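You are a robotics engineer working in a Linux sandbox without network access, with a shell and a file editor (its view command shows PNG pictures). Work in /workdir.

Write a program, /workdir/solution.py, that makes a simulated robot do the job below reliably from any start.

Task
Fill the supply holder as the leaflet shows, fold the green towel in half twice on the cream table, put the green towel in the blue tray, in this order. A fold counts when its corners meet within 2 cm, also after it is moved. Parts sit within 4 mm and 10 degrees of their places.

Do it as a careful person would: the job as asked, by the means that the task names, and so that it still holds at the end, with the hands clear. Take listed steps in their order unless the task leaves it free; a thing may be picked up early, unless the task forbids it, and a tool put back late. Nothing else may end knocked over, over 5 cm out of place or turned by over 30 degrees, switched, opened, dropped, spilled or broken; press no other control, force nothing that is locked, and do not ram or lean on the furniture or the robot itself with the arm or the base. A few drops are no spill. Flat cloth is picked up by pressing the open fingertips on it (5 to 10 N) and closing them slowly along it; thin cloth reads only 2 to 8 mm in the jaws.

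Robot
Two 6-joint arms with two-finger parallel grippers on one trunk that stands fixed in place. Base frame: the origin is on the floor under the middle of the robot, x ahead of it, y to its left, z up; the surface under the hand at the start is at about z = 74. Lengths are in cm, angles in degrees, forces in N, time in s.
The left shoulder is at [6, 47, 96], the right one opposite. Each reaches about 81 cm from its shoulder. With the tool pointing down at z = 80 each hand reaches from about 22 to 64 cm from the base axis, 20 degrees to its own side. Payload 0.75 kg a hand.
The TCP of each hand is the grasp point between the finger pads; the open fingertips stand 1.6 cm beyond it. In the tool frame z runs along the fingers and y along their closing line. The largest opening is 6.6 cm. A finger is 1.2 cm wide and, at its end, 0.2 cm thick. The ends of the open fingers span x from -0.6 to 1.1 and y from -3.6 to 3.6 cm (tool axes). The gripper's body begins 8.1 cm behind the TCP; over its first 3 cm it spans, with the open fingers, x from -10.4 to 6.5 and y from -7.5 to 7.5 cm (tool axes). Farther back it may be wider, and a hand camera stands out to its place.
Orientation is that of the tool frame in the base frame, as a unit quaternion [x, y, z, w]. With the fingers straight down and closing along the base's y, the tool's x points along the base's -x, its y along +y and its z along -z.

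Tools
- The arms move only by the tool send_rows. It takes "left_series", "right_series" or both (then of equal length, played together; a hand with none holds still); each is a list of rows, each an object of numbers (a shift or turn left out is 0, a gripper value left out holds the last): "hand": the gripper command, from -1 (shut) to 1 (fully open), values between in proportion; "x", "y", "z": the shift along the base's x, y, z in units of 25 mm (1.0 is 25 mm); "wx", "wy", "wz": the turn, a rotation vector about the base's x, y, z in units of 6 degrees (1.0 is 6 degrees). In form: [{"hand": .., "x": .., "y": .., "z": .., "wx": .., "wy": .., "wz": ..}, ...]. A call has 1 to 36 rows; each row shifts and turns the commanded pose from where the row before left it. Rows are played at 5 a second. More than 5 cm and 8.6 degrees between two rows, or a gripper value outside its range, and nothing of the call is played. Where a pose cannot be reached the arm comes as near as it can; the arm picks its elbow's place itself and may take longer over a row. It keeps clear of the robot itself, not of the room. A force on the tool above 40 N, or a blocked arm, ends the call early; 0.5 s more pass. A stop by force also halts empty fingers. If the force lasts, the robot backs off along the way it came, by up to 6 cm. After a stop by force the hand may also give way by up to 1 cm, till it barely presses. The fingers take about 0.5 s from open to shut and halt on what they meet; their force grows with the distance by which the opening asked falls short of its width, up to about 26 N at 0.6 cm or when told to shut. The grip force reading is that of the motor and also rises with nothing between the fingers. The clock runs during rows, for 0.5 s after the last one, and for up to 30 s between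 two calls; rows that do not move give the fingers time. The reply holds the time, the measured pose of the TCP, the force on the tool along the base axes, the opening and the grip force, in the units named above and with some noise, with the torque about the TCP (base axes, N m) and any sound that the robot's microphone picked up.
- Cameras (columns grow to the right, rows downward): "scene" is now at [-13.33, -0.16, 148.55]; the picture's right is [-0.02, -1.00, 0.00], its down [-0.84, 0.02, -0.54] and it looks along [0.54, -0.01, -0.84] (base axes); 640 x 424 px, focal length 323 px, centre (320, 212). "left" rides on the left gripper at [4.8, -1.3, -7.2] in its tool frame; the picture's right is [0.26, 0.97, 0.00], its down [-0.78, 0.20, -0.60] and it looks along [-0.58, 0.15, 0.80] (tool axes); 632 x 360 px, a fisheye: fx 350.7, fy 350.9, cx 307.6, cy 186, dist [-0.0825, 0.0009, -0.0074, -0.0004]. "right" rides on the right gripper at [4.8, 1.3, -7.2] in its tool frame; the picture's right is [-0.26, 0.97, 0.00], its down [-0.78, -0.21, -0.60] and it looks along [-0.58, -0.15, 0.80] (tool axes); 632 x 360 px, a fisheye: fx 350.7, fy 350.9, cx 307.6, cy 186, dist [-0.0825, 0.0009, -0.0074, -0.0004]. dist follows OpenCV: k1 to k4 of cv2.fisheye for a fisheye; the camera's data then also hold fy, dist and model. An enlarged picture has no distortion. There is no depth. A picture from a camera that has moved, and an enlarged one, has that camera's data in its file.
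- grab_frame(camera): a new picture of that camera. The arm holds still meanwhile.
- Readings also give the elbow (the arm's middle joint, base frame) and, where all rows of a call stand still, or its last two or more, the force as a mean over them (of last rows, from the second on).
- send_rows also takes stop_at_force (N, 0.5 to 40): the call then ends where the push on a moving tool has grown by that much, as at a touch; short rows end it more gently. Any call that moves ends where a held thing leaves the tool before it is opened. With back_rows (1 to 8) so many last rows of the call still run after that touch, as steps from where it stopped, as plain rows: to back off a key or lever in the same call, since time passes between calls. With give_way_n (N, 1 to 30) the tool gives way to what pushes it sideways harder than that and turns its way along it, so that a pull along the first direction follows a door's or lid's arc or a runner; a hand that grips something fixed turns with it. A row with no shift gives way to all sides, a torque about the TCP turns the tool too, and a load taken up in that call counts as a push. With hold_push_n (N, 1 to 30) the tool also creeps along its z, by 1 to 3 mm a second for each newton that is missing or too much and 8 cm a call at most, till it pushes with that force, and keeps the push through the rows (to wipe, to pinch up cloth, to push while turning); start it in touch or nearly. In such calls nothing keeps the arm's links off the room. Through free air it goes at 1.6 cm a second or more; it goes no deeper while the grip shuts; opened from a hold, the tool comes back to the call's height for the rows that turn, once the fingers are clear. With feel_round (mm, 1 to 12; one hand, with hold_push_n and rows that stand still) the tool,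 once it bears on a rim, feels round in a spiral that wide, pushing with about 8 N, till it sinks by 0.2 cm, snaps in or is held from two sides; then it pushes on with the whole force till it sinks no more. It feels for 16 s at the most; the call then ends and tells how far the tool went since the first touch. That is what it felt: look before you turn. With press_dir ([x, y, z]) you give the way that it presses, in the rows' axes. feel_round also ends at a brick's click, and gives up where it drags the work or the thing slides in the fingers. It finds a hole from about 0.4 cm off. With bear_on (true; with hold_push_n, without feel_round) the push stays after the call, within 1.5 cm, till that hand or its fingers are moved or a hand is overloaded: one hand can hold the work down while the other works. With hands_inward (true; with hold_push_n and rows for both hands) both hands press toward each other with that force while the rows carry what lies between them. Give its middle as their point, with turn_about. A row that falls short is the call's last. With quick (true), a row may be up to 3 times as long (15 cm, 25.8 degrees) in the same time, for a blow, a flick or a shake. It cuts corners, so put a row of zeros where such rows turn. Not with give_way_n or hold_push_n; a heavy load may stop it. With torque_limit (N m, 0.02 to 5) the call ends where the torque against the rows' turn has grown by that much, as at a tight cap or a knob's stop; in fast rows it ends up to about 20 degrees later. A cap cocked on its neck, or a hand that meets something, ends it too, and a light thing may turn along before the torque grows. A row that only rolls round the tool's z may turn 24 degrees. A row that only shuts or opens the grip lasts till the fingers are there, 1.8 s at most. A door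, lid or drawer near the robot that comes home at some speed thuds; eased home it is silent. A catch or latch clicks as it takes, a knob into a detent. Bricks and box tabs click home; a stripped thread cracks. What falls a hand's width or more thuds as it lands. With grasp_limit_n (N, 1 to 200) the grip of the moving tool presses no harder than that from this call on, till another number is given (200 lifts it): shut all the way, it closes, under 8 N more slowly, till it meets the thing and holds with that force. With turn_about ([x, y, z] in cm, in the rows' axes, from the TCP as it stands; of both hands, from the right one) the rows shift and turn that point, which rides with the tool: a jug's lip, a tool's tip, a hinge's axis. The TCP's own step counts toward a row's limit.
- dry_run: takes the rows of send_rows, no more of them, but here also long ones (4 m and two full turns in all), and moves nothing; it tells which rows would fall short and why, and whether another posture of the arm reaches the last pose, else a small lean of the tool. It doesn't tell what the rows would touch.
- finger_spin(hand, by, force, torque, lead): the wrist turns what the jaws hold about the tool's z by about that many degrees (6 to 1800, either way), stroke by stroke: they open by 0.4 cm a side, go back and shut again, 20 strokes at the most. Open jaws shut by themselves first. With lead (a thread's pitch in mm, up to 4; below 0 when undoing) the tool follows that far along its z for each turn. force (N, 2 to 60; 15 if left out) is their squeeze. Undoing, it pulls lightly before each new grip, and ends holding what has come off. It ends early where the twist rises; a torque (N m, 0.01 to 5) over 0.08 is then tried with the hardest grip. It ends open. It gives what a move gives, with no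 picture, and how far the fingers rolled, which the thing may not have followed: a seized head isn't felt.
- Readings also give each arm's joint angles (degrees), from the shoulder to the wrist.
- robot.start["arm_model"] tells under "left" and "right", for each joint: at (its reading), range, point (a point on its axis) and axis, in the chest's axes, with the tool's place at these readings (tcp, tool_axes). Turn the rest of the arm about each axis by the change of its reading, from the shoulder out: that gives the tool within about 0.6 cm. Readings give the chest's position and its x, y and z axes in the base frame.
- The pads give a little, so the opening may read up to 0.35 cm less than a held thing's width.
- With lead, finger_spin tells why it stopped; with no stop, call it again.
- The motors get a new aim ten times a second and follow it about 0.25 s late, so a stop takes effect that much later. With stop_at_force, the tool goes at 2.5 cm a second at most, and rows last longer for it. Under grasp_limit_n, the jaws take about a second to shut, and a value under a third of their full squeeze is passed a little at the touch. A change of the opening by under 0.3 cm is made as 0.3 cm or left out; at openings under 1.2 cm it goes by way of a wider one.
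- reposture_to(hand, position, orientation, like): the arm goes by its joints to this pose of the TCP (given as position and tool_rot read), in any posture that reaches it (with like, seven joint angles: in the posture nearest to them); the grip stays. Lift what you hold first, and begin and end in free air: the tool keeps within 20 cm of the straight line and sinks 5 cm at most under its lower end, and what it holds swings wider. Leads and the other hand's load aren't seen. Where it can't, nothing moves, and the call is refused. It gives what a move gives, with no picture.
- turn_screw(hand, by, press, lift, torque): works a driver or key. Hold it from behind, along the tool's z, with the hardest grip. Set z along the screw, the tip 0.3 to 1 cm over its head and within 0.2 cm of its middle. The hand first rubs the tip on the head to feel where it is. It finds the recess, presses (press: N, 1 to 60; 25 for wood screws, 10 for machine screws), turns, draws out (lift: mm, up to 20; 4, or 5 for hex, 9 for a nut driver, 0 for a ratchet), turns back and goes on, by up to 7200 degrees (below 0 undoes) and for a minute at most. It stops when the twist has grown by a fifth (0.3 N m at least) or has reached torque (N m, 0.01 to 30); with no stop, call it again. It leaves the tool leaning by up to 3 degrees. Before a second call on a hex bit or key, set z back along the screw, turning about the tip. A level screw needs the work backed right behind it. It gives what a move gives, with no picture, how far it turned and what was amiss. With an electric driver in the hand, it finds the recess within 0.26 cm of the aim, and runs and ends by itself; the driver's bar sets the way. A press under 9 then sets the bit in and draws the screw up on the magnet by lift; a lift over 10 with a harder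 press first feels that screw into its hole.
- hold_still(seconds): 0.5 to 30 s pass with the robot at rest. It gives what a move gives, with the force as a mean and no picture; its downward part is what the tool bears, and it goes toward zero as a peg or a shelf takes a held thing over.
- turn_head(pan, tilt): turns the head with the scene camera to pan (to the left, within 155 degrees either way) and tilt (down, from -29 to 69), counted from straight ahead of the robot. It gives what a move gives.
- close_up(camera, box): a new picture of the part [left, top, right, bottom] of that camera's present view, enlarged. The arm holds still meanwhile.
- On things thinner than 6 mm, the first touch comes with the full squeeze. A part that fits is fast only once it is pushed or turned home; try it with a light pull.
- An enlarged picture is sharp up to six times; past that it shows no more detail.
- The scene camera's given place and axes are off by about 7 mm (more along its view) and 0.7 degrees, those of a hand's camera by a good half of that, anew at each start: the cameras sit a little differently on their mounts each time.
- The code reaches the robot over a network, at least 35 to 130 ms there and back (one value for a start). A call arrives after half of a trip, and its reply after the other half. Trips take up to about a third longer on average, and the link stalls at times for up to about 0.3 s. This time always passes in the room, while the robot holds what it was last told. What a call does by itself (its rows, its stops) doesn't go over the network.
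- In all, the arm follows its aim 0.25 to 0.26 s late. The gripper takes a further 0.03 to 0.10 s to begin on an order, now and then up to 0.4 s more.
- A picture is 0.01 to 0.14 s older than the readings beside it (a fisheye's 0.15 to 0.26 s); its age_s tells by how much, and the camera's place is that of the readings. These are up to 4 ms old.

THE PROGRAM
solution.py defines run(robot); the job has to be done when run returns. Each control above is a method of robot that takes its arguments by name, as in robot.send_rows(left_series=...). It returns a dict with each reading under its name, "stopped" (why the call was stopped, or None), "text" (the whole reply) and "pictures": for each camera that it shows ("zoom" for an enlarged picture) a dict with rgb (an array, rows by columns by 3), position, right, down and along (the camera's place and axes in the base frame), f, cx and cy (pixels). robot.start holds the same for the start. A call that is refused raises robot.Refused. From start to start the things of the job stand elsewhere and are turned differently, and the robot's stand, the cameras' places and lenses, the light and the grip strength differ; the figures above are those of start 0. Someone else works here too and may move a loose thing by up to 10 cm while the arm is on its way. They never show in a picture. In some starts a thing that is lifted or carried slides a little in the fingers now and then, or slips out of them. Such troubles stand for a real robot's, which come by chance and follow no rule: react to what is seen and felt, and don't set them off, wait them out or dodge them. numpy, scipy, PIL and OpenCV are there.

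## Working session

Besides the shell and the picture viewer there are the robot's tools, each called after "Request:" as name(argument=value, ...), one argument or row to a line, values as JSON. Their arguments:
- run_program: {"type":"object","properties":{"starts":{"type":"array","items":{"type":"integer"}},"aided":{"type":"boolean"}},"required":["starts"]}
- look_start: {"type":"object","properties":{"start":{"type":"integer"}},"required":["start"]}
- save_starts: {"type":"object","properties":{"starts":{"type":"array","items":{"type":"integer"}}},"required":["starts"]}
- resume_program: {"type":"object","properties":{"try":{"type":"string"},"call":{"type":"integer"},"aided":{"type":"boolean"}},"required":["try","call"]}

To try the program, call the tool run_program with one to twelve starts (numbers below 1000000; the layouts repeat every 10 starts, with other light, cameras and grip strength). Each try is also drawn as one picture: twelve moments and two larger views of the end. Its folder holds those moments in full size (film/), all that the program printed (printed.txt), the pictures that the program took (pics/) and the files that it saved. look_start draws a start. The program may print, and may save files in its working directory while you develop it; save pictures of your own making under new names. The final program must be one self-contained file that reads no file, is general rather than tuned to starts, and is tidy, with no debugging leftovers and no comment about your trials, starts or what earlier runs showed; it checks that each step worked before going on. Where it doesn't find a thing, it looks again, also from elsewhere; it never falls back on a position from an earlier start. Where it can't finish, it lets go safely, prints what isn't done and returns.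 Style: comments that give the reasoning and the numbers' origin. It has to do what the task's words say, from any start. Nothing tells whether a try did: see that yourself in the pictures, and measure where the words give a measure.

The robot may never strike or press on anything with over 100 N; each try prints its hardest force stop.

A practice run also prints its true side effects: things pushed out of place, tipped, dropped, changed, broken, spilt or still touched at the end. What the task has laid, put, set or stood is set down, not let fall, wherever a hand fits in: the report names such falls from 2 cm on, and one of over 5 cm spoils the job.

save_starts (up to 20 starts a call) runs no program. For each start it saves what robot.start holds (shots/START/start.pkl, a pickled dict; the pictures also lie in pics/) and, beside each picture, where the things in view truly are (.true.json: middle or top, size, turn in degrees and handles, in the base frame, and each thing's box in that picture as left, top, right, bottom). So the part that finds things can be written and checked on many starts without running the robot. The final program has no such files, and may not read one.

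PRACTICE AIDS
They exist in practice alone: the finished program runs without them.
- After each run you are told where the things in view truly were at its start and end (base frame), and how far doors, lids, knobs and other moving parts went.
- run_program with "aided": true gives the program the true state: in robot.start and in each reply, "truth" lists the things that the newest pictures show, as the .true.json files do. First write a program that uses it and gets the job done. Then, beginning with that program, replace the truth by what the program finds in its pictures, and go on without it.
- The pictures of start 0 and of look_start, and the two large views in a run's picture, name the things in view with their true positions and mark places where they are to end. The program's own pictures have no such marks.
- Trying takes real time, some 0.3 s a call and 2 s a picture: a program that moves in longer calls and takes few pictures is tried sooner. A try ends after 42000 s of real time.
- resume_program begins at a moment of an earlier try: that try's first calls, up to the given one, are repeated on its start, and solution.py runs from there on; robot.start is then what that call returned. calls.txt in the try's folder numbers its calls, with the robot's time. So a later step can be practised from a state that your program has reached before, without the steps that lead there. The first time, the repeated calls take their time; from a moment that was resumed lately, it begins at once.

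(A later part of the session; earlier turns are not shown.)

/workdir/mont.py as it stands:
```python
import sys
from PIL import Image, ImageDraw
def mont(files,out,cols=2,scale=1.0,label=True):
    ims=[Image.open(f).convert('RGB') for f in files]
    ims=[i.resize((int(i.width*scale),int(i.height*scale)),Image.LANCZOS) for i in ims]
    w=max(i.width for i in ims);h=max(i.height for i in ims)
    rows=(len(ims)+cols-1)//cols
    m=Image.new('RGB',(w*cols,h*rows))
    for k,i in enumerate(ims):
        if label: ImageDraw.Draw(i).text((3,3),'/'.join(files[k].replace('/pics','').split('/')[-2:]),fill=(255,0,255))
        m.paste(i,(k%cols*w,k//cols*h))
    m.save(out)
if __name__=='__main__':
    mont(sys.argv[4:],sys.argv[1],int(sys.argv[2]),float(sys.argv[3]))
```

```bash
cd /workdir; cat src/60_cloth.py
```

```text
# ---------------------------------------------------------------- folding the towel

# Above the usual 5 to 10 N: some of the push is lost to the joints' friction, and both fingers have to bear.
PRESS = 16
PINCH = 4.5   # opening for the first crease: wider, the fingers gather a lopsided double pleat; narrower, they slip
EMPTY = 0.12  # shut jaws that read less hold nothing: thin cloth reads 0.2 cm or more (task text)
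CHECK = TOWEL_SIZE[1] / 12   # the plaid repeats twelve times along the towel
ASIDE = np.array([28.0, -50.0, 100.0])   # where the right hand hides neither towel nor tray from the scene camera


def leaning(degrees):
    """The turn that leans a hand to the left."""
    return rot([-degrees, 0, 0])


class Folder:
    """Folds the towel and takes it to the tray.

    The cloth is stiff and slippery: held by its corners it curls. So the first fold is made by lifting the
    towel along the crease, and the second by carrying one end of the taut strip over to the other. Hanging
    free, the folded layers would shift on each other, so they are led over the tray's wall under a fingertip.
    """

    def __init__(self, rig, table_edge, tray):
        self.rig, self.arms = rig, (rig.left, rig.right)
        self.near = max(table_edge + 2.0, 32.0)   # the folded towel's near side: close to the robot, for its reach
        # Its middle after the first fold, so that a finger fits between its right end and the tray.
        self.middle = np.clip(tray.pos[1] + Tray.HALF[1] + 5 + TOWEL_SIZE[1] / 2, 0, 4)
        self.overview = None   # the picture in which the tray was last seen
        # A hard press makes the stretched arm creep and lift a finger, so a missed pinch is tried again lightly.
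        self.pinch_pushes = itertools.cycle((PRESS, 10))

    def carry(self, paths, speed=12):
        if not self.rig.move(paths, speed, cloth=True):
            raise Setback("the arm does not get through with the towel")
        log('  carried',[(a.pose()[0]-p[-1][0],a.width) for a,p in paths.items()]) #DEV

    def press(self, arms, rows=({},) * 6, **options):
        """Play rows for one or both hands while their fingertips bear on what is under them."""
        series = {f"{arm.side}_series": list(rows) for arm in arms}
        return self.rig.call("send_rows", **series, press_dir=[0, 0, -1],
                             **{"hold_push_n": PRESS, **options})["stopped"]

    def touch_down(self, goals, opening, **options):
        """Set the fingertips of one or both hands down at these (point, tool axes) and keep them pressed."""
        for height, speed in ((2.2, 8), (1.1, 5)):
            self.rig.move({arm: [tips(point, height, axes)] for arm, (point, axes) in goals.items()}, speed, opening)
            opening = None
        self.press(goals, bear_on=True, **options)

    def level(self, arms, **options):
        """Half a degree of tilt leaves one finger in the air; giving way to the torque brings both to bear."""
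        self.press(arms, bear_on=True, give_way_n=3, **options)
        log('  level',[(tipof(a),rotvec(a.pose()[1]@DOWN.T),a.reading('force'),a.reading('ft_torque')) for a in arms]) #DEV

    def close(self, arms, opening, steps=np.zeros((11, 6)), **options):
        """Shut the pressed fingers slowly, while the hand makes these steps (turn, shift)."""
        rest = list(zip(np.linspace(opening, 0, 12)[1:], steps))
        shift = np.sum(steps, axis=0)[3:]
        goal, way = arms[0].read_pose()[0] + shift, np.r_[0, 0, 0, unit(shift)]
        # The call ends early whenever the pleat gives, as if something had left the fingers: go on from there.
        while rest and self.press(arms, [{"hand": hand_value(w), **row(step)} for w, step in rest] + [{}],
                                  grasp_limit_n=200, **options):
            log('  closing',self.rig.state['stopped'][:60],[a.width for a in arms]) #DEV
            rest = [(w, step) for w, step in rest[1:] if w < max(arm.width for arm in arms) - 0.1]
            # A stop also unwinds the soft arm, so the way that was lost is made up first.
            lost = (goal - arms[0].read_pose()[0]) @ way[3:] - sum(step @ way for _, step in rest)
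            rest[:2] = [(w, step + np.clip(lost / 2, 0, 1) * way) for w, step in rest[:2]]
            log('  lost',lost,self.rig.state['stopped'][50:]) #DEV
        self.rig.call("send_rows", **{f"{arm.side}_series": [{"hand": -1}] for arm in arms})
        log('  shut',[(tipof(a),a.width,rotvec(a.pose()[1]@DOWN.T)) for a in arms]) #DEV
        self.check_held(arms)

    @staticmethod
    def check_held(arms):
        if min(arm.width for arm in arms) < EMPTY:
            raise Setback("the towel is not in the fingers")

    def sweep(self, seen, edge, inward, axes, pin, opening, thickness, wind):
        """Gather all layers at an edge: the outer finger slides on the bare table and pushes them against the
        inner one, which stands still on them, pin cm from the edge. Pinched from above, only the top layer
        would come."""
        arm, across = self.rig.right, np.cross(inward, UP)
        tilts = np.minimum(np.degrees(np.arctan2(thickness, np.linspace(opening, 0, 12))), 8)
        def rep(name): #DEV
            t,R,w=tipof(arm),arm.pose()[1],arm.width; e=[t+sg*w/2*R[:,1]*np.sign(R[:,1]@inward) for sg in (1,-1)] #DEV
            log('  SW',name,'w',w,'tilt',round(float(rotvec(R@axes.T)@across),1),'in',round(float((e[0]-edge)@inward),2),'out',round(float((e[1]-edge)@inward),2),'F',round(-(inward@arm.reading('force')),1),arm.reading('force')[2],'T',round(-(across@arm.reading('ft_torque')),2)) #DEV
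        point, tilted = edge + inward * (pin - opening / 2), rot(across * tilts[0]) @ axes
        arm.go(tips(point, 5.5, tilted), speed=17, opening=opening)
        check_unmoved(self.rig, seen.view, seen.outline, "green", "towel")
        self.touch_down({arm: (point, tilted)}, opening)
        self.level([arm])
        rep('level'); record(arm,'level',edge=edge,inward=inward) #DEV
        # The soft arm has to be wound up against the outer finger's friction, and tilted to keep that finger down.
        early = wind * (np.arange(11) < 3) / 3
        self.close([arm], opening, [np.r_[across * tilt, inward * (shift - TIP * np.radians(tilt))]
                                    for tilt, shift in zip(np.diff(tilts) + 2 * early, opening / 22 + early)])
        rep('end'); record(arm,'shut') #DEV

    def let_out(self, way):
        """Undo a sweep: the inner finger pins the layers, so that none slips back while the hem unrolls."""
        arm = self.rig.right
        self.press([arm], [{}] * 6, hold_push_n=6, bear_on=True)
        record(arm,'pinned'); log('   tip',tipof(arm),arm.reading('force')) #DEV
        self.press([arm], [{"hand": hand_value(w), **row(np.r_[0, 0, 0, 0.5 * way])}
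                           for w in np.linspace(1.2, 6.4, 6)] + [{}] * 2,
                   hold_push_n=6, bear_on=True)   # the hand moves as fast as that finger opens the other way
        record(arm,'opened'); log('   tip',tipof(arm),arm.reading('force'),self.rig.state['stopped']) #DEV
        tcp, axes = arm.pose()
        arm.go((tcp + 7 * UP, axes), (tcp + 14 * UP, axes), speed=15)

    def look(self, low, high):
        """What shows of the towel between these two corners on the table."""
        box = block(at(low, TABLE), at(high, TABLE + 3))
        return Towel(self.rig.zoom(box), box)

    def find(self, size, what):
        """The towel, which should now be about this long along x and y."""
        towel = look_for(self.rig, find_towel, "the towel")
        log('SEEN',what,towel.size,towel.corners[:,:2].ravel(),cs(self.rig)); keept(towel); scene(self.rig,what,towel.view) #DEV
        if np.abs(towel.size - size).max() > 3.5:
            raise Trouble(f"the towel does not lie {what}: it measures {towel.size[0]:.0f} by {towel.size[1]:.0f} cm")
        return towel

    def fetch(self, towel):
        """Draw the flat towel towards the robot by its near corners, as far as the table allows."""
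        goals = {arm: (corner + 5 * (AHEAD - arm.sign * LEFT), DOWN) for arm, corner in zip(self.arms, towel.corners)}
        self.rig.move({arm: [tips(point, 14, axes), tips(point, 5, axes)]
                       for arm, (point, axes) in goals.items()}, 17, FULL)
        self.touch_down(goals, None, hold_push_n=8)
        way = min(self.near - towel.outline[:, 0].min(), -2) * AHEAD
        self.press(self.arms, [row(np.r_[0, 0, 0, way / 12])] * 12 + [{}], hold_push_n=8)

    def pinch(self):
        """Pinch the flat towel on its long middle line, 3 cm from each end. Returns both (point, tool axes)."""
        right, towel = self.rig.right, self.find(TOWEL_SIZE, "flat")
        first_sighting(right, towel)
        for y in (-3, -15):   # the right arm's postures in the two later grasps
            xy = (max(self.near + 6, towel.middle[0] - 8), towel.middle[1] + y)
            right.go(right.reachable(xy, 14, DOWN), right.reachable(xy, 9, DOWN), speed=17)
            sight_towel(right, towel)
        ends = (towel.corners[0] + towel.corners[3]) / 2, (towel.corners[1] + towel.corners[2]) / 2
        along, goals = unit(ends[0] - ends[1]), {}
        ahead = np.cross(along, UP)
        for arm, end in zip(self.arms, ends):
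            middle = np.mean([towel.edge(end - arm.sign * 2.7 * along, way) for way in (ahead, -ahead)], axis=0)
            # Pressed down, the soft arm creeps 0.45 cm forward; the half degree relieves the nearer finger.
            goals[arm] = (middle - (0.1 + 0.1 * arm.sign) * ahead,
                          rot(0.5 * along) @ tool(heading(along) - 90 - arm.sign * 90))
        if not all(arm.reaches(*tips(point, 2, axes)) for arm, (point, axes) in goals.items()):
            self.fetch(towel)
            raise Setback("the towel lay out of reach")
        self.rig.move({arm: [arm.reachable(point, 14, axes), tips(point, 7, axes)]
                       for arm, (point, axes) in goals.items()}, 17, PINCH)
        for arm in self.arms:
            sight_towel(arm, towel)
        c0=corners(self.rig) #DEV
        self.rig.move({arm: [tips(point, 5, axes)] for arm, (point, axes) in goals.items()}, 17)
        push = next(self.pinch_pushes)
        self.touch_down(goals, PINCH, hold_push_n=push)
        self.level(self.arms, hold_push_n=push)
        self.close(self.arms, PINCH, hold_push_n=push)
        scene(self.rig,'pinched',self.rig.zoom(block(towel.outline.min(0),towel.outline.max(0)+[0,0,3]))); log('PINCH',(corners(self.rig)-c0)[[0,3,1,2],0]) #DEV
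        return goals

    def first_fold(self):
        """Lift the towel by its middle line till the halves hang together, and lay them down away from the robot."""
        goals = self.pinch()
        half = norm(self.arms[0].pose()[0] - self.arms[1].pose()[0]) / 2 + 0.1

        def over(arm, x, z, lean):   # x from the crease's place
            return arm.reachable((self.near + 14 + x, self.middle + arm.sign * half), z,
                                 rot([0, lean, 0]) @ tool(-arm.sign * 90))

        lay = [(-21, 17, 0), (-21, 14.5, 0), (-12.3, 10.3, 6), (-7.3, 5, 12)]
        self.carry({arm: [tips(point, 6, axes), arm.reachable(point, 17, axes)]
                    for arm, (point, axes) in goals.items()})
        scene(self.rig,'hanging',self.rig.zoom(np.mean([g[0] for g in goals.values()],0)+block([-6,-22,0],[6,22,19]))); c=corners(self.rig); log('HANG',c[3]-c[0],c[2]-c[1],[a.width for a in self.arms]) #DEV
        self.check_held(self.arms)
        self.carry({arm: [over(arm, *p) for p in lay] for arm in self.arms})
        self.carry({arm: [over(arm, -3.3, 2.5, 14), over(arm, -1.3, 1.8, 14)] for arm in self.arms})
        self.rig.call("send_rows", **{f"{arm.side}_series": [{"hand": hand_value(2.5)}, {}] for arm in self.arms})
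        self.rig.move({arm: [over(arm, 2.7, 2.5, 10), over(arm, 2.7, 10, 0)] for arm in self.arms}, 14)
        self.retire()

    def retire(self):
        """Park both hands by way of the table's near side, well clear of the holder."""
        self.rig.move({arm: [arm.ready] for arm in self.arms}, 17)
        self.rig.park()

    def smooth_crease(self):
        """The first crease stands as a stiff tube, which would buckle aside in the second fold: press it flatter."""
        strip = self.find(TOWEL_SIZE / [2, 1], "folded once")
        ahead, left = strip.axes.T[:2]
        self.rig.move({arm: [arm.ready] for arm in self.arms}, 17, FULL)
        for offsets in ((14, -5), (9.5, -9.5), (5, -14)):
            spots = [strip.edge(strip.middle + y * left, -ahead, 3) + 13.2 * ahead for y in offsets]
            goals = {arm: (spot, arm.reachable(spot, 2, tool(heading(ahead)))[1])
                     for arm, spot in zip(self.arms, spots)}
            above = {arm: [tips(spot, 5, axes)] for arm, (spot, axes) in goals.items()}
            self.rig.move(above, 17)
            self.touch_down(goals, None, hold_push_n=12)
            self.rig.move(above, 12)
        self.retire()

    def raise_end(self, strip):
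        """Take the strip's right end and draw it up till the left end lies in front of the robot, where the
        right hand reaches it. Returns the strip's x and the hand's axes."""
        guide, arm = self.arms
        ahead, left = strip.axes.T[:2]
        # The strip is 13.8 cm wide. Held in its middle, the end stays flat; held off it, the longer side droops.
        end = strip.edge(strip.edge(strip.corners[1] + 5 * ahead + 4 * left, -ahead) + 6.9 * ahead, -left)
        # A left fingertip rides on the other end, or its two layers would shift on each other as they are dragged.
        spot = strip.edge(strip.edge(strip.corners[0] + 5 * ahead - 4 * left, -ahead) + 6 * ahead, left) - 4 * left
        x = (spot[0] + 0.9 + end[0]) / 2
        # The lean that the far end of the fold needs is kept from the start, so that the held end stays level.
        back = rot([0, -arm.lean_for((x, 0.5), 0.5, DOWN), 0])
        pin = 5.05   # with less the lower layer slips out; with more the strip creases lengthwise
        self.rig.move({hand: [hand.ready] for hand in self.arms}, 17)
        self.sweep(strip, end, left, back @ tool(heading(ahead)), pin, opening=6.0, thickness=0.11, wind=0.15)
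        slanted = guide.reachable((x, -4), 5, leaning(20) @ DOWN)[1]   # leaning away from the right hand
        guide.go(tips(spot, 12, slanted), tips(spot, 5, slanted), speed=17, opening=0)
        self.touch_down({guide: (spot, slanted)}, None, hold_push_n=6)
        log('  guide',tipof(guide)-spot,guide.reading('force'),'back',rotvec(back)) #DEV
        height, length = guide.fingertips()[2] - TABLE, spot[1] - end[1] - 5.3
        # The guide's y, the held end's height, the length that the hanging curve takes up, and the hand's lean.
        path = ((12.5, 7, 3.5, -10), (3.5, 13, 5.8, -20), (-4, 17, 7.6, -15))
        self.carry({arm: [arm.reachable((x, y - length + less), z, leaning(lean) @ back @ DOWN)
                          for y, z, less, lean in path],
< truncated lines 231-256 >
...19.3, 17, 0), over(12.3, 11, 10), over(6.9, 5.5, 10)]})
        self.carry({arm: [over(3.45, 1.5, -2)]}, speed=8)   # the gathered hem unrolls over these last centimetres
        log('  down',tipof(arm)-end); scene(self.rig,'down',self.rig.zoom(end+block([-9,-14,0],[10,4,3]))) #DEV
        self.let_out(left)
        arm.go(over(22, 14, 0), speed=17, opening=0)
        snap(self.rig,'LET',end-8*LEFT,14) #DEV
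        point = at(self.look(*region).corners[0] + 1.3 * ahead - 1.8 * left, TABLE)
        self.pat(point, DOWN, 7 * left)
        self.rig.park()

    def pat(self, point, axes, stroke):
        """A grip leaves the layers' ends bent up: brush over them with this stroke and press them flat at the point."""
        arm, floor = self.rig.right, point[2] - TABLE
        log('  before pat',point,cs(self.rig)) #DEV
        arm.go(*(tips(point - stroke, floor + z, axes) for z in (9, 4)), speed=17, opening=0)
        arm.go(tips(point - stroke, floor + 2.3, axes), tips(point, floor + 1.4, axes), speed=5)
        self.press([arm], hold_push_n=6, bear_on=True)
        log('   pat',tipof(arm)-point,arm.reading('force')); record(arm,'pat') #DEV
        arm.go(tips(point, floor + 9, axes), speed=12)

    def set_on(self, spot, axes, slant=np.zeros(3)):
        """Press the open right hand on the folded towel, coming down with this shift over the last 2 cm."""
        arm, floor = self.rig.right, spot[2] - TABLE
        arm.go(tips(spot - slant, floor + 7, axes), speed=17, opening=FULL)
        arm.go(tips(spot - slant, floor + 3.2, axes), speed=8)
        arm.go(tips(spot, floor + 1.3, axes), speed=5)
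        self.press([arm], hold_push_n=8, bear_on=True)
        self.press([arm], hold_push_n=8, bear_on=True, give_way_n=3)
        snap(self.rig,'pressed',spot+5*LEFT,14) #DEV

    def slide(self, shift, turn=0.0, speed=2.5):
        """Shift and turn the towel under that hand, at speed cm/s, and take the hand away. So pressed, the layers
        move as one."""
        arm, rows = self.rig.right, min(int(5 * (norm(shift) + 0.6) / speed) + 1, 35)
        p0=tipof(arm) #DEV
        step = np.r_[0, 0, turn, shift + 0.6 * unit(shift)] / rows   # the soft arm trails by 0.6 cm
        self.press([arm], [row(step)] * rows + [{}], hold_push_n=8, bear_on=True)
        log('slid',shift,tipof(arm)-p0-shift,arm.reading('force'),self.rig.state['stopped']) #DEV
        tcp, axes = arm.pose()
        arm.go((tcp + 8 * UP, axes), (ASIDE, axes), speed=17)

    def line_up(self):
        """Slide the folded towel square in front of the robot, where the left hand can go all the way with it."""
        arm, pack = self.rig.right, self.find(TOWEL_SIZE / 2, "folded twice")
        spot, turn = at(pack.middle, TABLE), heading(pack.axes[:, 0])
        goal = at([min(spot[0], self.near + 8), 1.5], TABLE)
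        if norm(goal - spot) > 1.5 or abs(turn) > 5:
            axes = arm.reachable(np.maximum(spot, goal), 0, tool(turn))[1]
            arm.go(arm.ready, tips(spot, 7, axes), speed=17, opening=FULL)
            check_unmoved(self.rig, pack.view, pack.outline, "green", "towel")
            self.set_on(spot, axes)
            self.slide(goal - spot, -turn)

    def see_tray(self):
        self.overview = self.rig.zoom(OVERVIEW)
        return look_for(self.rig, find_tray, "the tray", self.overview).levelled()

    def check_tray(self, tray):
        """Make sure that the tray still stands where it was last seen. Its far wall hides 3 cm of the table."""
        foot = tray.world(block(at(-Tray.HALF, 0), at(Tray.HALF, 0)))
        check_unmoved(self.rig, self.overview, np.vstack([foot, foot + 3 * AHEAD]), "blue", "tray")

    def move_tray(self, goal):
        """Take the tray by the middle of a long wall, and lead it over the table till it has this pose."""
        arm, tray = self.rig.right, self.see_tray()
        turn = heading(goal.axes[:, 0]) - heading(tray.axes[:, 0])
        if norm(tray.pos - goal.pos) < 1 and abs(turn) < 4:
            return tray

        def hold(share, z):   # the grip on the tray when it has gone this share of the way
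            now = tray.posed(tray.pos + share * (goal.pos - tray.pos), rot([0, 0, share * turn]) @ tray.axes)
            return tips(now.world([0, Tray.WALL / 2 - Tray.HALF[1], 0]), z, now.axes @ DOWN)

        for z in (14, 7):
            arm.go(hold(0, z), speed=17, opening=FULL)
            sight_thing(arm, arm.look(), tray, 1.2)
        self.check_tray(tray)
        arm.go(hold(0, 5.5), hold(0, 1.7), speed=8, opening=2.4)   # narrow enough to pass beside a towel in it
        arm.grip(0)
        log('  tray grip',arm.width,arm.reading('gripper_force'),tray.local(tipof(arm)),arm.reading('force')) #DEV
        arm.go(*(hold(share, 2.0) for share in np.linspace(0, 1, 7)), hold(1, 1.7), speed=8)
        log('  tray led',arm.width,goal.local(tipof(arm)),rotvec(arm.pose()[1]@(goal.axes@DOWN).T),arm.reading('force'),self.rig.state['stopped']) #DEV
        snap(self.rig,'led',goal.pos,17); log('  true tray',truth(self.rig,'blue tray')) #DEV
        arm.grip(2.4)
        arm.go(hold(1, 7), hold(1, 14), (ASIDE, hold(1, 0)[1]), speed=15)
        tray = self.see_tray()
        log('TRAYMOVE',goal.local(tray.pos),heading(tray.axes[:,0])-heading(goal.axes[:,0]),truth(self.rig,'blue tray')) #DEV
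        if norm(tray.pos - goal.pos) > 2 or norm(rotvec(tray.axes @ goal.axes.T)) > 7:
            raise Setback("the tray has not followed the hand")
        return tray

    def dock(self):
        """Bring the tray end on to the folded towel's closed end: crosswise it is too narrow for the towel."""
        pack = self.find(TOWEL_SIZE / 2, "folded twice")
        left = pack.axes[:, 1]
        # 4.5 cm of bare table are left between them for the fingers, and for lifting the end over the wall.
        return self.move_tray(Tray(pack.edge(pack.middle, -left) - (4.5 + Tray.HALF[0]) * left,
                                   pack.axes @ rot([0, 0, -90])))

    def clamp(self):
        """Renew the left fingertip's push, which fades when the soft arm is moved or the other one is stopped."""
        self.press([self.rig.left], [{}] * 4, hold_push_n=10, bear_on=True)

    def thin_out(self, left, axes):
        """Let all but the outermost loop slip from the right hand: a thick wad would be drawn out of the clamp."""
        arm, grip = self.rig.right, self.rig.right.fingertips()
        arm.go(tips(grip - 0.2 * left, 1.6, axes), speed=5)
        for _ in range(4):
            if arm.width < 0.45:   # one loop reads 0.2 to 0.4 cm
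                break
            arm.grip(1.7)
            arm.go(tips(grip - 0.6 * left, max(arm.fingertips()[2] - TABLE + 0.5, 2.3), axes), speed=5)
            arm.grip(0)
            log('  jiggled',arm.width,round(tipof(arm)[2]-TABLE,2)) #DEV
        self.check_held([arm])

    def lead_over(self, tray):
        """Lift the folded towel's closed end over the tray's wall, while a left fingertip clamps its corners."""
        (guide, arm), pack = self.arms, self.find(TOWEL_SIZE / 2, "folded twice")
        ahead, left = pack.axes.T[:2]
        # The clamp is far enough from the corners to bear on all four layers: the outer ones end 1.5 cm short.
        spot = pack.edge(pack.edge(pack.corners[0] + 4 * ahead - 4 * left, -ahead) + 4 * ahead, left) - 2.8 * left
        wall, square = tray.world([-Tray.HALF[0], 0, 0]), tool(heading(ahead))

        def beside(point, out):   # the point moved along the towel till it is this far outside that wall
            return point + (out - (point - wall) @ left) * left

        slanted = guide.reachable(beside(spot, 3), 1, leaning(26) @ DOWN)[1]   # clear of the right hand
        guide.go(guide.ready, tips(spot, 12, slanted), tips(spot, 5, slanted), speed=17, opening=0)
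        self.touch_down({guide: (spot, slanted)}, None, hold_push_n=10)
        log('  guide',tipof(guide)-spot,guide.reading('force')) #DEV
        arm.go(arm.ready, speed=17)
        self.sweep(pack, pack.edge(pack.middle + 0.3 * ahead, -left), left, square, 4.6,
                   opening=5.3, thickness=0.5, wind=0.2)
        grip, clamp = arm.fingertips(), guide.fingertips()
        self.clamp()
        self.thin_out(left, square)
        self.check_tray(tray)
        snap(self.rig,'freed',pack.middle,15) #DEV
        start, length = (grip - wall) @ left, (clamp - grip) @ left
        log('  start',start,length,guide.reading('force')) #DEV
        inside = 1.5 - length   # with the clamp 3 cm outside, the way over the wall takes up 1.5 cm more

        def follow(*points):   # the held end's distance from the wall, its height, its lean, and the clamp's distance
            self.carry({arm: [tips(beside(grip, out), z, leaning(lean) @ square) for out, z, lean, _ in points],
                        guide: [tips(beside(clamp, out), clamp[2] - TABLE, slanted) for *_, out in points]}, speed=7)
            log('  guided',(tipof(guide)-wall)@left,tipof(guide)[2]-clamp[2],guide.reading('force'),(tipof(arm)-wall)@left) #DEV
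            self.clamp()

        # The towel stays just taut between the hands, so that its lower layers do not sag against the wall.
        follow((start - 0.7, 3.5, 0, start + length - 0.3), (start - 3, 8, -8, start + length - 4.2))
        self.check_held([arm])
        follow((inside + 7, 8, -12, 8), (inside + 1.5, 5, -20, 4), (inside, 2.5, -25, 3), (inside, 0.6, -25, 3))
        snap(self.rig,'in',wall,14) #DEV
        away = leaning(-25) @ square
        arm.send([{"hand": hand_value(w)} for w in (1.2, 1.6, 2.0, 2.4)] + [{}])
        arm.go(tips(beside(grip, inside - 3), 6, away), tips(beside(grip, inside - 8), 13, away), speed=12)
        snap(self.rig,'dropped',wall,14) #DEV

    def ends(self, tray):
        """How far the top layer's corner and the closed end of the towel lie from the tray's left end."""
        box = tray.world(block([-12, -8, 0], [12, 8, 3]))
        pack = Towel(self.rig.zoom(box), box)
        # On blue, the outline is drawn 0.7 cm too wide.
        end = tray.local(pack.edge(tray.pos, tray.axes[:, 0], 3))[0] - 0.7 + Tray.HALF[0]
        # The top layer is about 19.3 cm long. Its edge hardly shows on the other layers, so the phase of its plaid
        # gives the rest: the first green check has its middle 0.7 cm from that edge.
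        corner, (x, y) = end - 19.3, np.meshgrid(np.arange(1.5, 1.5 + 3 * CHECK, CHECK / 20), np.arange(-6, -2, 0.5))
        strip = tray.world(at(np.dstack([corner + x - Tray.HALF[0], y]), 1.3))
        wave = sample(greenness(pack.view.rgb), pack.view.project(strip)) * np.exp(2j * np.pi * (x - 0.7) / CHECK)
        return corner + np.angle(wave.sum()) / (2 * np.pi) * CHECK, end

    def draw_in(self, tray):
        """Press on the end that lies on the tray's floor, release the clamp, and draw the rest over the wall."""
        guide, arm = self.arms
        axes, along, end = tray.axes @ DOWN, tray.axes[:, 0], self.ends(tray)[1]
        log('  end',-end) #DEV
        if end < 5:
            raise Setback("the towel has not come over the tray's wall")
        spot = tray.on_floor(max(end - 4.3, 6.5))   # off the crease, and off the slope under the wall
        arm.go(tips(spot + 4 * along, 12, axes), speed=17, opening=FULL)
        # The fingers come down towards the wall, or they would draw the bridging top layers out of the clamp.
        self.set_on(spot, axes, -2.5 * along)
        point, slanted = guide.fingertips(), guide.pose()[1]
        guide.go(tips(point + LEFT, 5, slanted), tips(point + 10 * LEFT, 14, slanted), guide.ready, speed=17)
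        # The end stops about 3 cm short of its aim, as the tray yields. The tail stands upright as it comes off the
        # wall: drawn briskly, it has no time to topple onto the towel.
        self.slide((26.5 - end) * along, speed=20)
        snap(self.rig,'drawn',tray.pos,15) #DEV

    def load(self):
        """Get the folded towel into the tray. What already stands right is left so when this is tried again."""
        self.line_up()
        tray = self.dock()
        self.lead_over(tray)
        self.draw_in(tray)

    def square_up(self):
        """Even the layers' ends by sliding them back against the tray's wall, as with a stack of paper."""
        for _ in range(4):
            tray = self.see_tray()
            (corner, end), along = self.ends(tray), tray.axes[:, 0]
            log('  ENDS',corner,end,13-trel(self.rig)[1]) #DEV
            self.set_on(tray.on_floor(max(end - 6, 6.5)), tray.axes @ DOWN)
            if end > TOWEL_SIZE[1] / 2 + 1.3:   # there is room for the whole towel, so no tail leans on the wall
                # The longer layers give way. The top one stops 0.5 cm short of the wall, or it would ride up on it.
                self.slide((Tray.WALL + 0.5 - corner) * along)
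                snap(self.rig,'squared',tray.pos,15); log('  GAP',13-trel(self.rig)[1]) #DEV
                return
            self.slide((24.5 - end) * along)
        raise Trouble("the towel does not slide into the tray")

    def flatten(self):
        """Press the corners flat in the tray, keeping the fingers off its walls."""
        arm, tray, room = self.rig.right, self.see_tray(), Tray.HALF - 2.3
        corner = tray.local(look_for(self.rig, find_towel, "the towel").corners[0])[:2]
        point = tray.world(at(np.clip(corner + [2.3, 1.3], -room, room), Tray.FLOOR))
        log('  patpoint',tray.local(point),tray.local(corners(self.rig)[2])) #DEV
        self.pat(point, arm.reachable(point, 1, tray.axes @ DOWN)[1], -1.5 * tray.axes[:, 0])
        arm.go((ASIDE, tray.axes @ DOWN), speed=17)
        snap(self.rig,'patted',tray.pos,15) #DEV

    def transfer(self):
        """Put the folded towel in the tray, which is fetched for that and in any case put back."""
        savecal(self.rig,edge=self.near-2); before(self) #DEV
        home = self.see_tray()
        t0=trayat(self.rig) #DEV
        try:
            for step in (self.load, self.square_up, self.flatten):
                persist(self.rig, step)
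        except (Trouble, self.rig.robot.Refused):
            self.rig.withdraw()
            raise
        finally:
            persist(self.rig, self.move_tray, home)
        self.rig.park()
        snap(self.rig,'END',home.pos,15); log('TRAY',trayat(self.rig)-t0,trel(self.rig)) #DEV

    def check_stowed(self):
        """The crease may stand 2.5 cm over the tray's wall, so the outlines are compared as the camera sees them."""
        tray, towel = self.see_tray(), look_for(self.rig, find_towel, "the towel")
        room = tray.world(block(at(-Tray.HALF - 0.5, 0), at(Tray.HALF + 0.5, Tray.HEIGHT + 2.5)))
        hull = cv2.convexHull(towel.view.project(room).astype(np.float32))
        inside = [cv2.pointPolygonTest(hull, uv, False) >= 0 for uv in towel.view.project(towel.outline).tolist()]
        log('STOWED',np.mean(inside),towel.size) #DEV
        if np.mean(inside) < 0.95:
            raise Trouble("the towel does not lie within the tray")
```

```bash
cd /workdir; sed -n 228,260p src/60_cloth.py; cat src/90_main.py; ls runs/119_start760/pics/*zoom.png | tr '\n' ' '; echo; wc -l runs/119_start760/calls.txt
```

```text
        path = ((12.5, 7, 3.5, -10), (3.5, 13, 5.8, -20), (-4, 17, 7.6, -15))
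        self.carry({arm: [arm.reachable((x, y - length + less), z, leaning(lean) @ back @ DOWN)
                          for y, z, less, lean in path],
                    guide: [tips((x - 0.9, y), height, slanted) for y, *_ in path]}, speed=9)
        log('  guided',tipof(guide),guide.reading('force')) #DEV
        guide.go(tips(guide.fingertips(), 5, slanted), tips((x - 3, 10), 14, slanted), guide.ready, speed=17)
        snap(self.rig,'HUNG',np.array([x,-15,TABLE+4]),17) #DEV
        self.check_held([arm])
        return x, back @ DOWN

    def second_fold(self):
        """Raise the strip's right end, carry it over to the left end as that is seen to lie, and lay it on it."""
        arm = self.rig.right
        x, axes = self.raise_end(self.find(TOWEL_SIZE / [2, 1], "folded once"))
        region = (x - 13, -8), (x + 12, 8)
        tail = self.look(*region)
        log('dragged',0,cs(self.rig)); log('  seen',tail.corners[:,:2].ravel()); keept(tail) #DEV
        side = [tail.edge(tail.corners[0] + 5 * AHEAD - back * LEFT, -AHEAD, 0.5) for back in (1.5, 7)]
        turn = np.clip(heading(side[0] - side[1]) - 91, -12, 12)   # the towel's own edge runs a degree askew
        ahead, left = rot([0, 0, turn]).T[:2]
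        # The held end lands 0.6 cm beyond the hand's line, and more the more the drag has turned the tail.
        end = tail.edge(side[0] + (6.3 - 0.03 * turn) * ahead, left)
        log('  turn',round(turn,1),'end',end) #DEV

        def over(short, z, lean):
            return arm.reachable(end - short * left, z, rot([0, 0, turn]) @ leaning(lean) @ axes)

        # An arc that keeps the strip just slack.
        self.carry({arm: [over(19.3, 17, 0), over(12.3, 11, 10), over(6.9, 5.5, 10)]})
        self.carry({arm: [over(3.45, 1.5, -2)]}, speed=8)   # the gathered hem unrolls over these last centimetres
        log('  down',tipof(arm)-end); scene(self.rig,'down',self.rig.zoom(end+block([-9,-14,0],[10,4,3]))) #DEV
        self.let_out(left)
        arm.go(over(22, 14, 0), speed=17, opening=0)

# ---------------------------------------------------------------- the job

def survey(rig):
    """Clear the view, correct the scene camera, and find what stays put: holder, leaflet and table edge."""
    rig.park()
    rig.aim_head(*HEAD_VIEWS[0])
    overview = rig.zoom(OVERVIEW)
    holder, tray = look_for(rig, find_holder, "the holder", overview), look_for(rig, find_tray, "the tray", overview)
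    holder = level_scene(rig, holder, tray, overview.pos)[0]
    overview = overview.moved(rig.scene_error, SCENE_PIVOT)
    seats, leaflet = look_for(rig, find_leaflet, "the leaflet", overview)
    table_edge = look_for(rig, find_table_edge, "the table's edge", overview)
    return Filler(rig, holder, leaflet, seats, table_edge), Folder(rig, table_edge, tray)


def run(robot):
    rig = Rig(robot)
    to_do = ["fill the holder", "fold the towel once", "fold it again", "put it in the tray"]
    try:
        filler, folder = survey(rig)
        persist(rig, filler.calibrate)
        if not SKIP_FILL: #DEV
            filler.fill()
        to_do.pop(0)
        persist(rig, folder.first_fold, tries=4)
        to_do.pop(0)
        folder.smooth_crease()
        persist(rig, folder.second_fold)
        to_do.pop(0)
        folder.transfer()
        folder.check_stowed()
        print("All done.")
    except (Trouble, robot.Refused) as trouble:
        log('TROUBLE',trouble) #DEV
        rig.withdraw()
        print(f"Stopped: {trouble}. Not done: {'; '.join(to_do)}.")
runs/119_start760/pics/006_zoom.png runs/119_start760/pics/007_zoom.png runs/119_start760/pics/008_zoom.png runs/119_start760/pics/009_zoom.png runs/119_start760/pics/010_zoom.png runs/119_start760/pics/011_zoom.png runs/119_start760/pics/013_zoom.png runs/119_start760/pics/023_zoom.png runs/119_start760/pics/179_zoom.png runs/119_start760/pics/180_zoom.png runs/119_start760/pics/181_zoom.png runs/119_start760/pics/190_zoom.png runs/119_start760/pics/195_zoom.png runs/119_start760/pics/199_zoom.png runs/119_start760/pics/204_zoom.png runs/119_start760/pics/207_zoom.png runs/119_start760/pics/224_zoom.png runs/119_start760/pics/225_zoom.png runs/119_start760/pics/246_zoom.png runs/119_start760/pics/247_zoom.png runs/119_start760/pics/250_zoom.png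 runs/119_start760/pics/264_zoom.png runs/119_start760/pics/272_zoom.png runs/119_start760/pics/279_zoom.png runs/119_start760/pics/280_zoom.png runs/119_start760/pics/281_zoom.png runs/119_start760/pics/282_zoom.png runs/119_start760/pics/284_zoom.png runs/119_start760/pics/293_zoom.png runs/119_start760/pics/294_zoom.png runs/119_start760/pics/295_zoom.png runs/119_start760/pics/296_zoom.png runs/119_start760/pics/303_zoom.png runs/119_start760/pics/310_zoom.png runs/119_start760/pics/311_zoom.png runs/119_start760/pics/312_zoom.png runs/119_start760/pics/313_zoom.png runs/119_start760/pics/321_zoom.png runs/119_start760/pics/330_zoom.png runs/119_start760/pics/339_zoom.png runs/119_start760/pics/350_zoom.png runs/119_start760/pics/351_zoom.png runs/119_start760/pics/352_zoom.png runs/119_start760/pics/360_zoom.png runs/119_start760/pics/361_zoom.png runs/119_start760/pics/362_zoom.png runs/119_start760/pics/363_zoom.png runs/119_start760/pics/370_zoom.png runs/119_start760/pics/371_zoom.png runs/119_start760/pics/378_zoom.png runs/119_start760/pics/385_zoom.png runs/119_start760/pics/386_zoom.png runs/119_start760/pics/388_zoom.png runs/119_start760/pics/389_zoom.png runs/119_start760/pics/390_zoom.png runs/119_start760/pics/391_zoom.png 
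349 runs/119_start760/calls.txt
```

```bash
cd /workdir; P=runs/119_start760/pics; python3 mont.py /tmp/m.png 4 0.62 $P/207_zoom.png $P/225_zoom.png $P/247_zoom.png $P/264_zoom.png $P/272_zoom.png $P/280_zoom.png $P/282_zoom.png $P/294_zoom.png $P/311_zoom.png $P/313_zoom.png $P/339_zoom.png $P/351_zoom.png $P/352_zoom.png $P/361_zoom.png $P/371_zoom.png $P/391_zoom.png; python3 -c "
from PIL import Image; print(Image.open('/tmp/m.png').size)"; cat dev/t18.py; cat dev/corners.py
```

```text
(1584, 1048)
import sys,re; sys.path.insert(0,'/workdir/dev')
from lib import *
from PIL import Image
def log(*a): pass
def ld(p):
    j=json.load(open(p[:-4]+'.json')); j=j.get('camera',j); j['rgb']=np.array(Image.open(p).convert('RGB')); return j
class R:
    def __init__(s,pics): s.p=list(pics)
    def zoom(s,*a,**k): return View(s.p.pop(0))
PER=10/3
def top(v,tray,gap):
    x=gap+2+np.arange(0,3*PER,PER/20); ys=np.linspace(-6,-2,9)
    g=tray.world(at(np.dstack(np.meshgrid(x-13,ys)).reshape(-1,2),1.3)).reshape(len(ys),len(x),3)
    prof=sample(greenness(v.rgb),v.project(g)).mean(0)
    z=(prof*np.exp(2j*np.pi*(x-gap-1.4)/PER)).sum()/prof.sum()
    return gap+0.7+np.angle(z)/2/np.pi*PER
def meas(over,tr,pic):
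    tray=find_tray(R([tr]),View(over)); v=View(pic)
    box = tray.world(block([-12, -8, 0], [12, 8, 3])); pack=Towel(v,box); along=tray.axes[:,0]
    dz=tray.pos[2]-TABLE
    v2=v.moved(np.r_[0,0,0,0,0,-dz],np.zeros(3)); tray=Tray(tray.pos-[0,0,dz],tray.axes).levelled(); pack=Towel(v2,box)
    g,e=[tray.local(pack.edge(tray.pos, way * along, 3))[0] - 0.7 * way + Tray.HALF[0] for way in (-1, 1)]
    return g,e,top(v2,tray,g),v2,tray
ims=[]
for n in sys.argv[1:]:
  for d in sorted(glob.glob(f'/workdir/runs/{n}_*')):
    P=sorted(glob.glob(d+'/pics/*zoom.png'))
    try:
        g,e,t,v,tray=meas(*map(ld,P[-16:-13]))
        g2,e2,t2,v,tray=meas(ld(P[-13]),ld(P[-12]),ld(P[-10]))
    except Exception as x: print(d,x); continue
    print(d[-3:],f'gap {g:.1f} end {e:.1f} top {t:.1f} | top-gap {t-g:.1f} end-top {e-t:.1f} | planned after {t-g+0.3:.1f} | moved {e-e2:.1f} of {g-0.3:.1f} real after {t-(e-e2):.1f}',flush=True)
    xs=np.arange(-14,13,0.085); ys=np.arange(10,-10,-0.085)
    G=tray.world(at(np.dstack(np.meshgrid(xs,ys)).reshape(-1,2),1.3)).reshape(len(ys),len(xs),3)
    im=sample(v.rgb,v.project(G)).copy(); cv2.putText(im,d[-3:],(5,15),0,.5,(255,255,0),1); ims.append(im)
grid(ims,5,'/tmp/m.png')
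import numpy as np,itertools,sys,json
def show(D):
    for s,c in D.items():
        c=np.array(c); d=lambda i,j:np.linalg.norm(c[i]-c[j]); h=lambda i,j:np.linalg.norm((c[i]-c[j])[:2])
        P=[(0,3),(1,2),(0,1),(3,2),(0,2),(1,3)]
        print(s,'3D',' '.join('%d%d:%.2f'%(i,j,d(i,j)) for i,j in P),'| max %.2f'%max(d(*p) for p in P),'level max %.2f'%max(h(*p) for p in P), 'rel y',(c[:,1]-c[0,1]).round(1),'x',(c[:,0]-c[0,0]).round(1))
```

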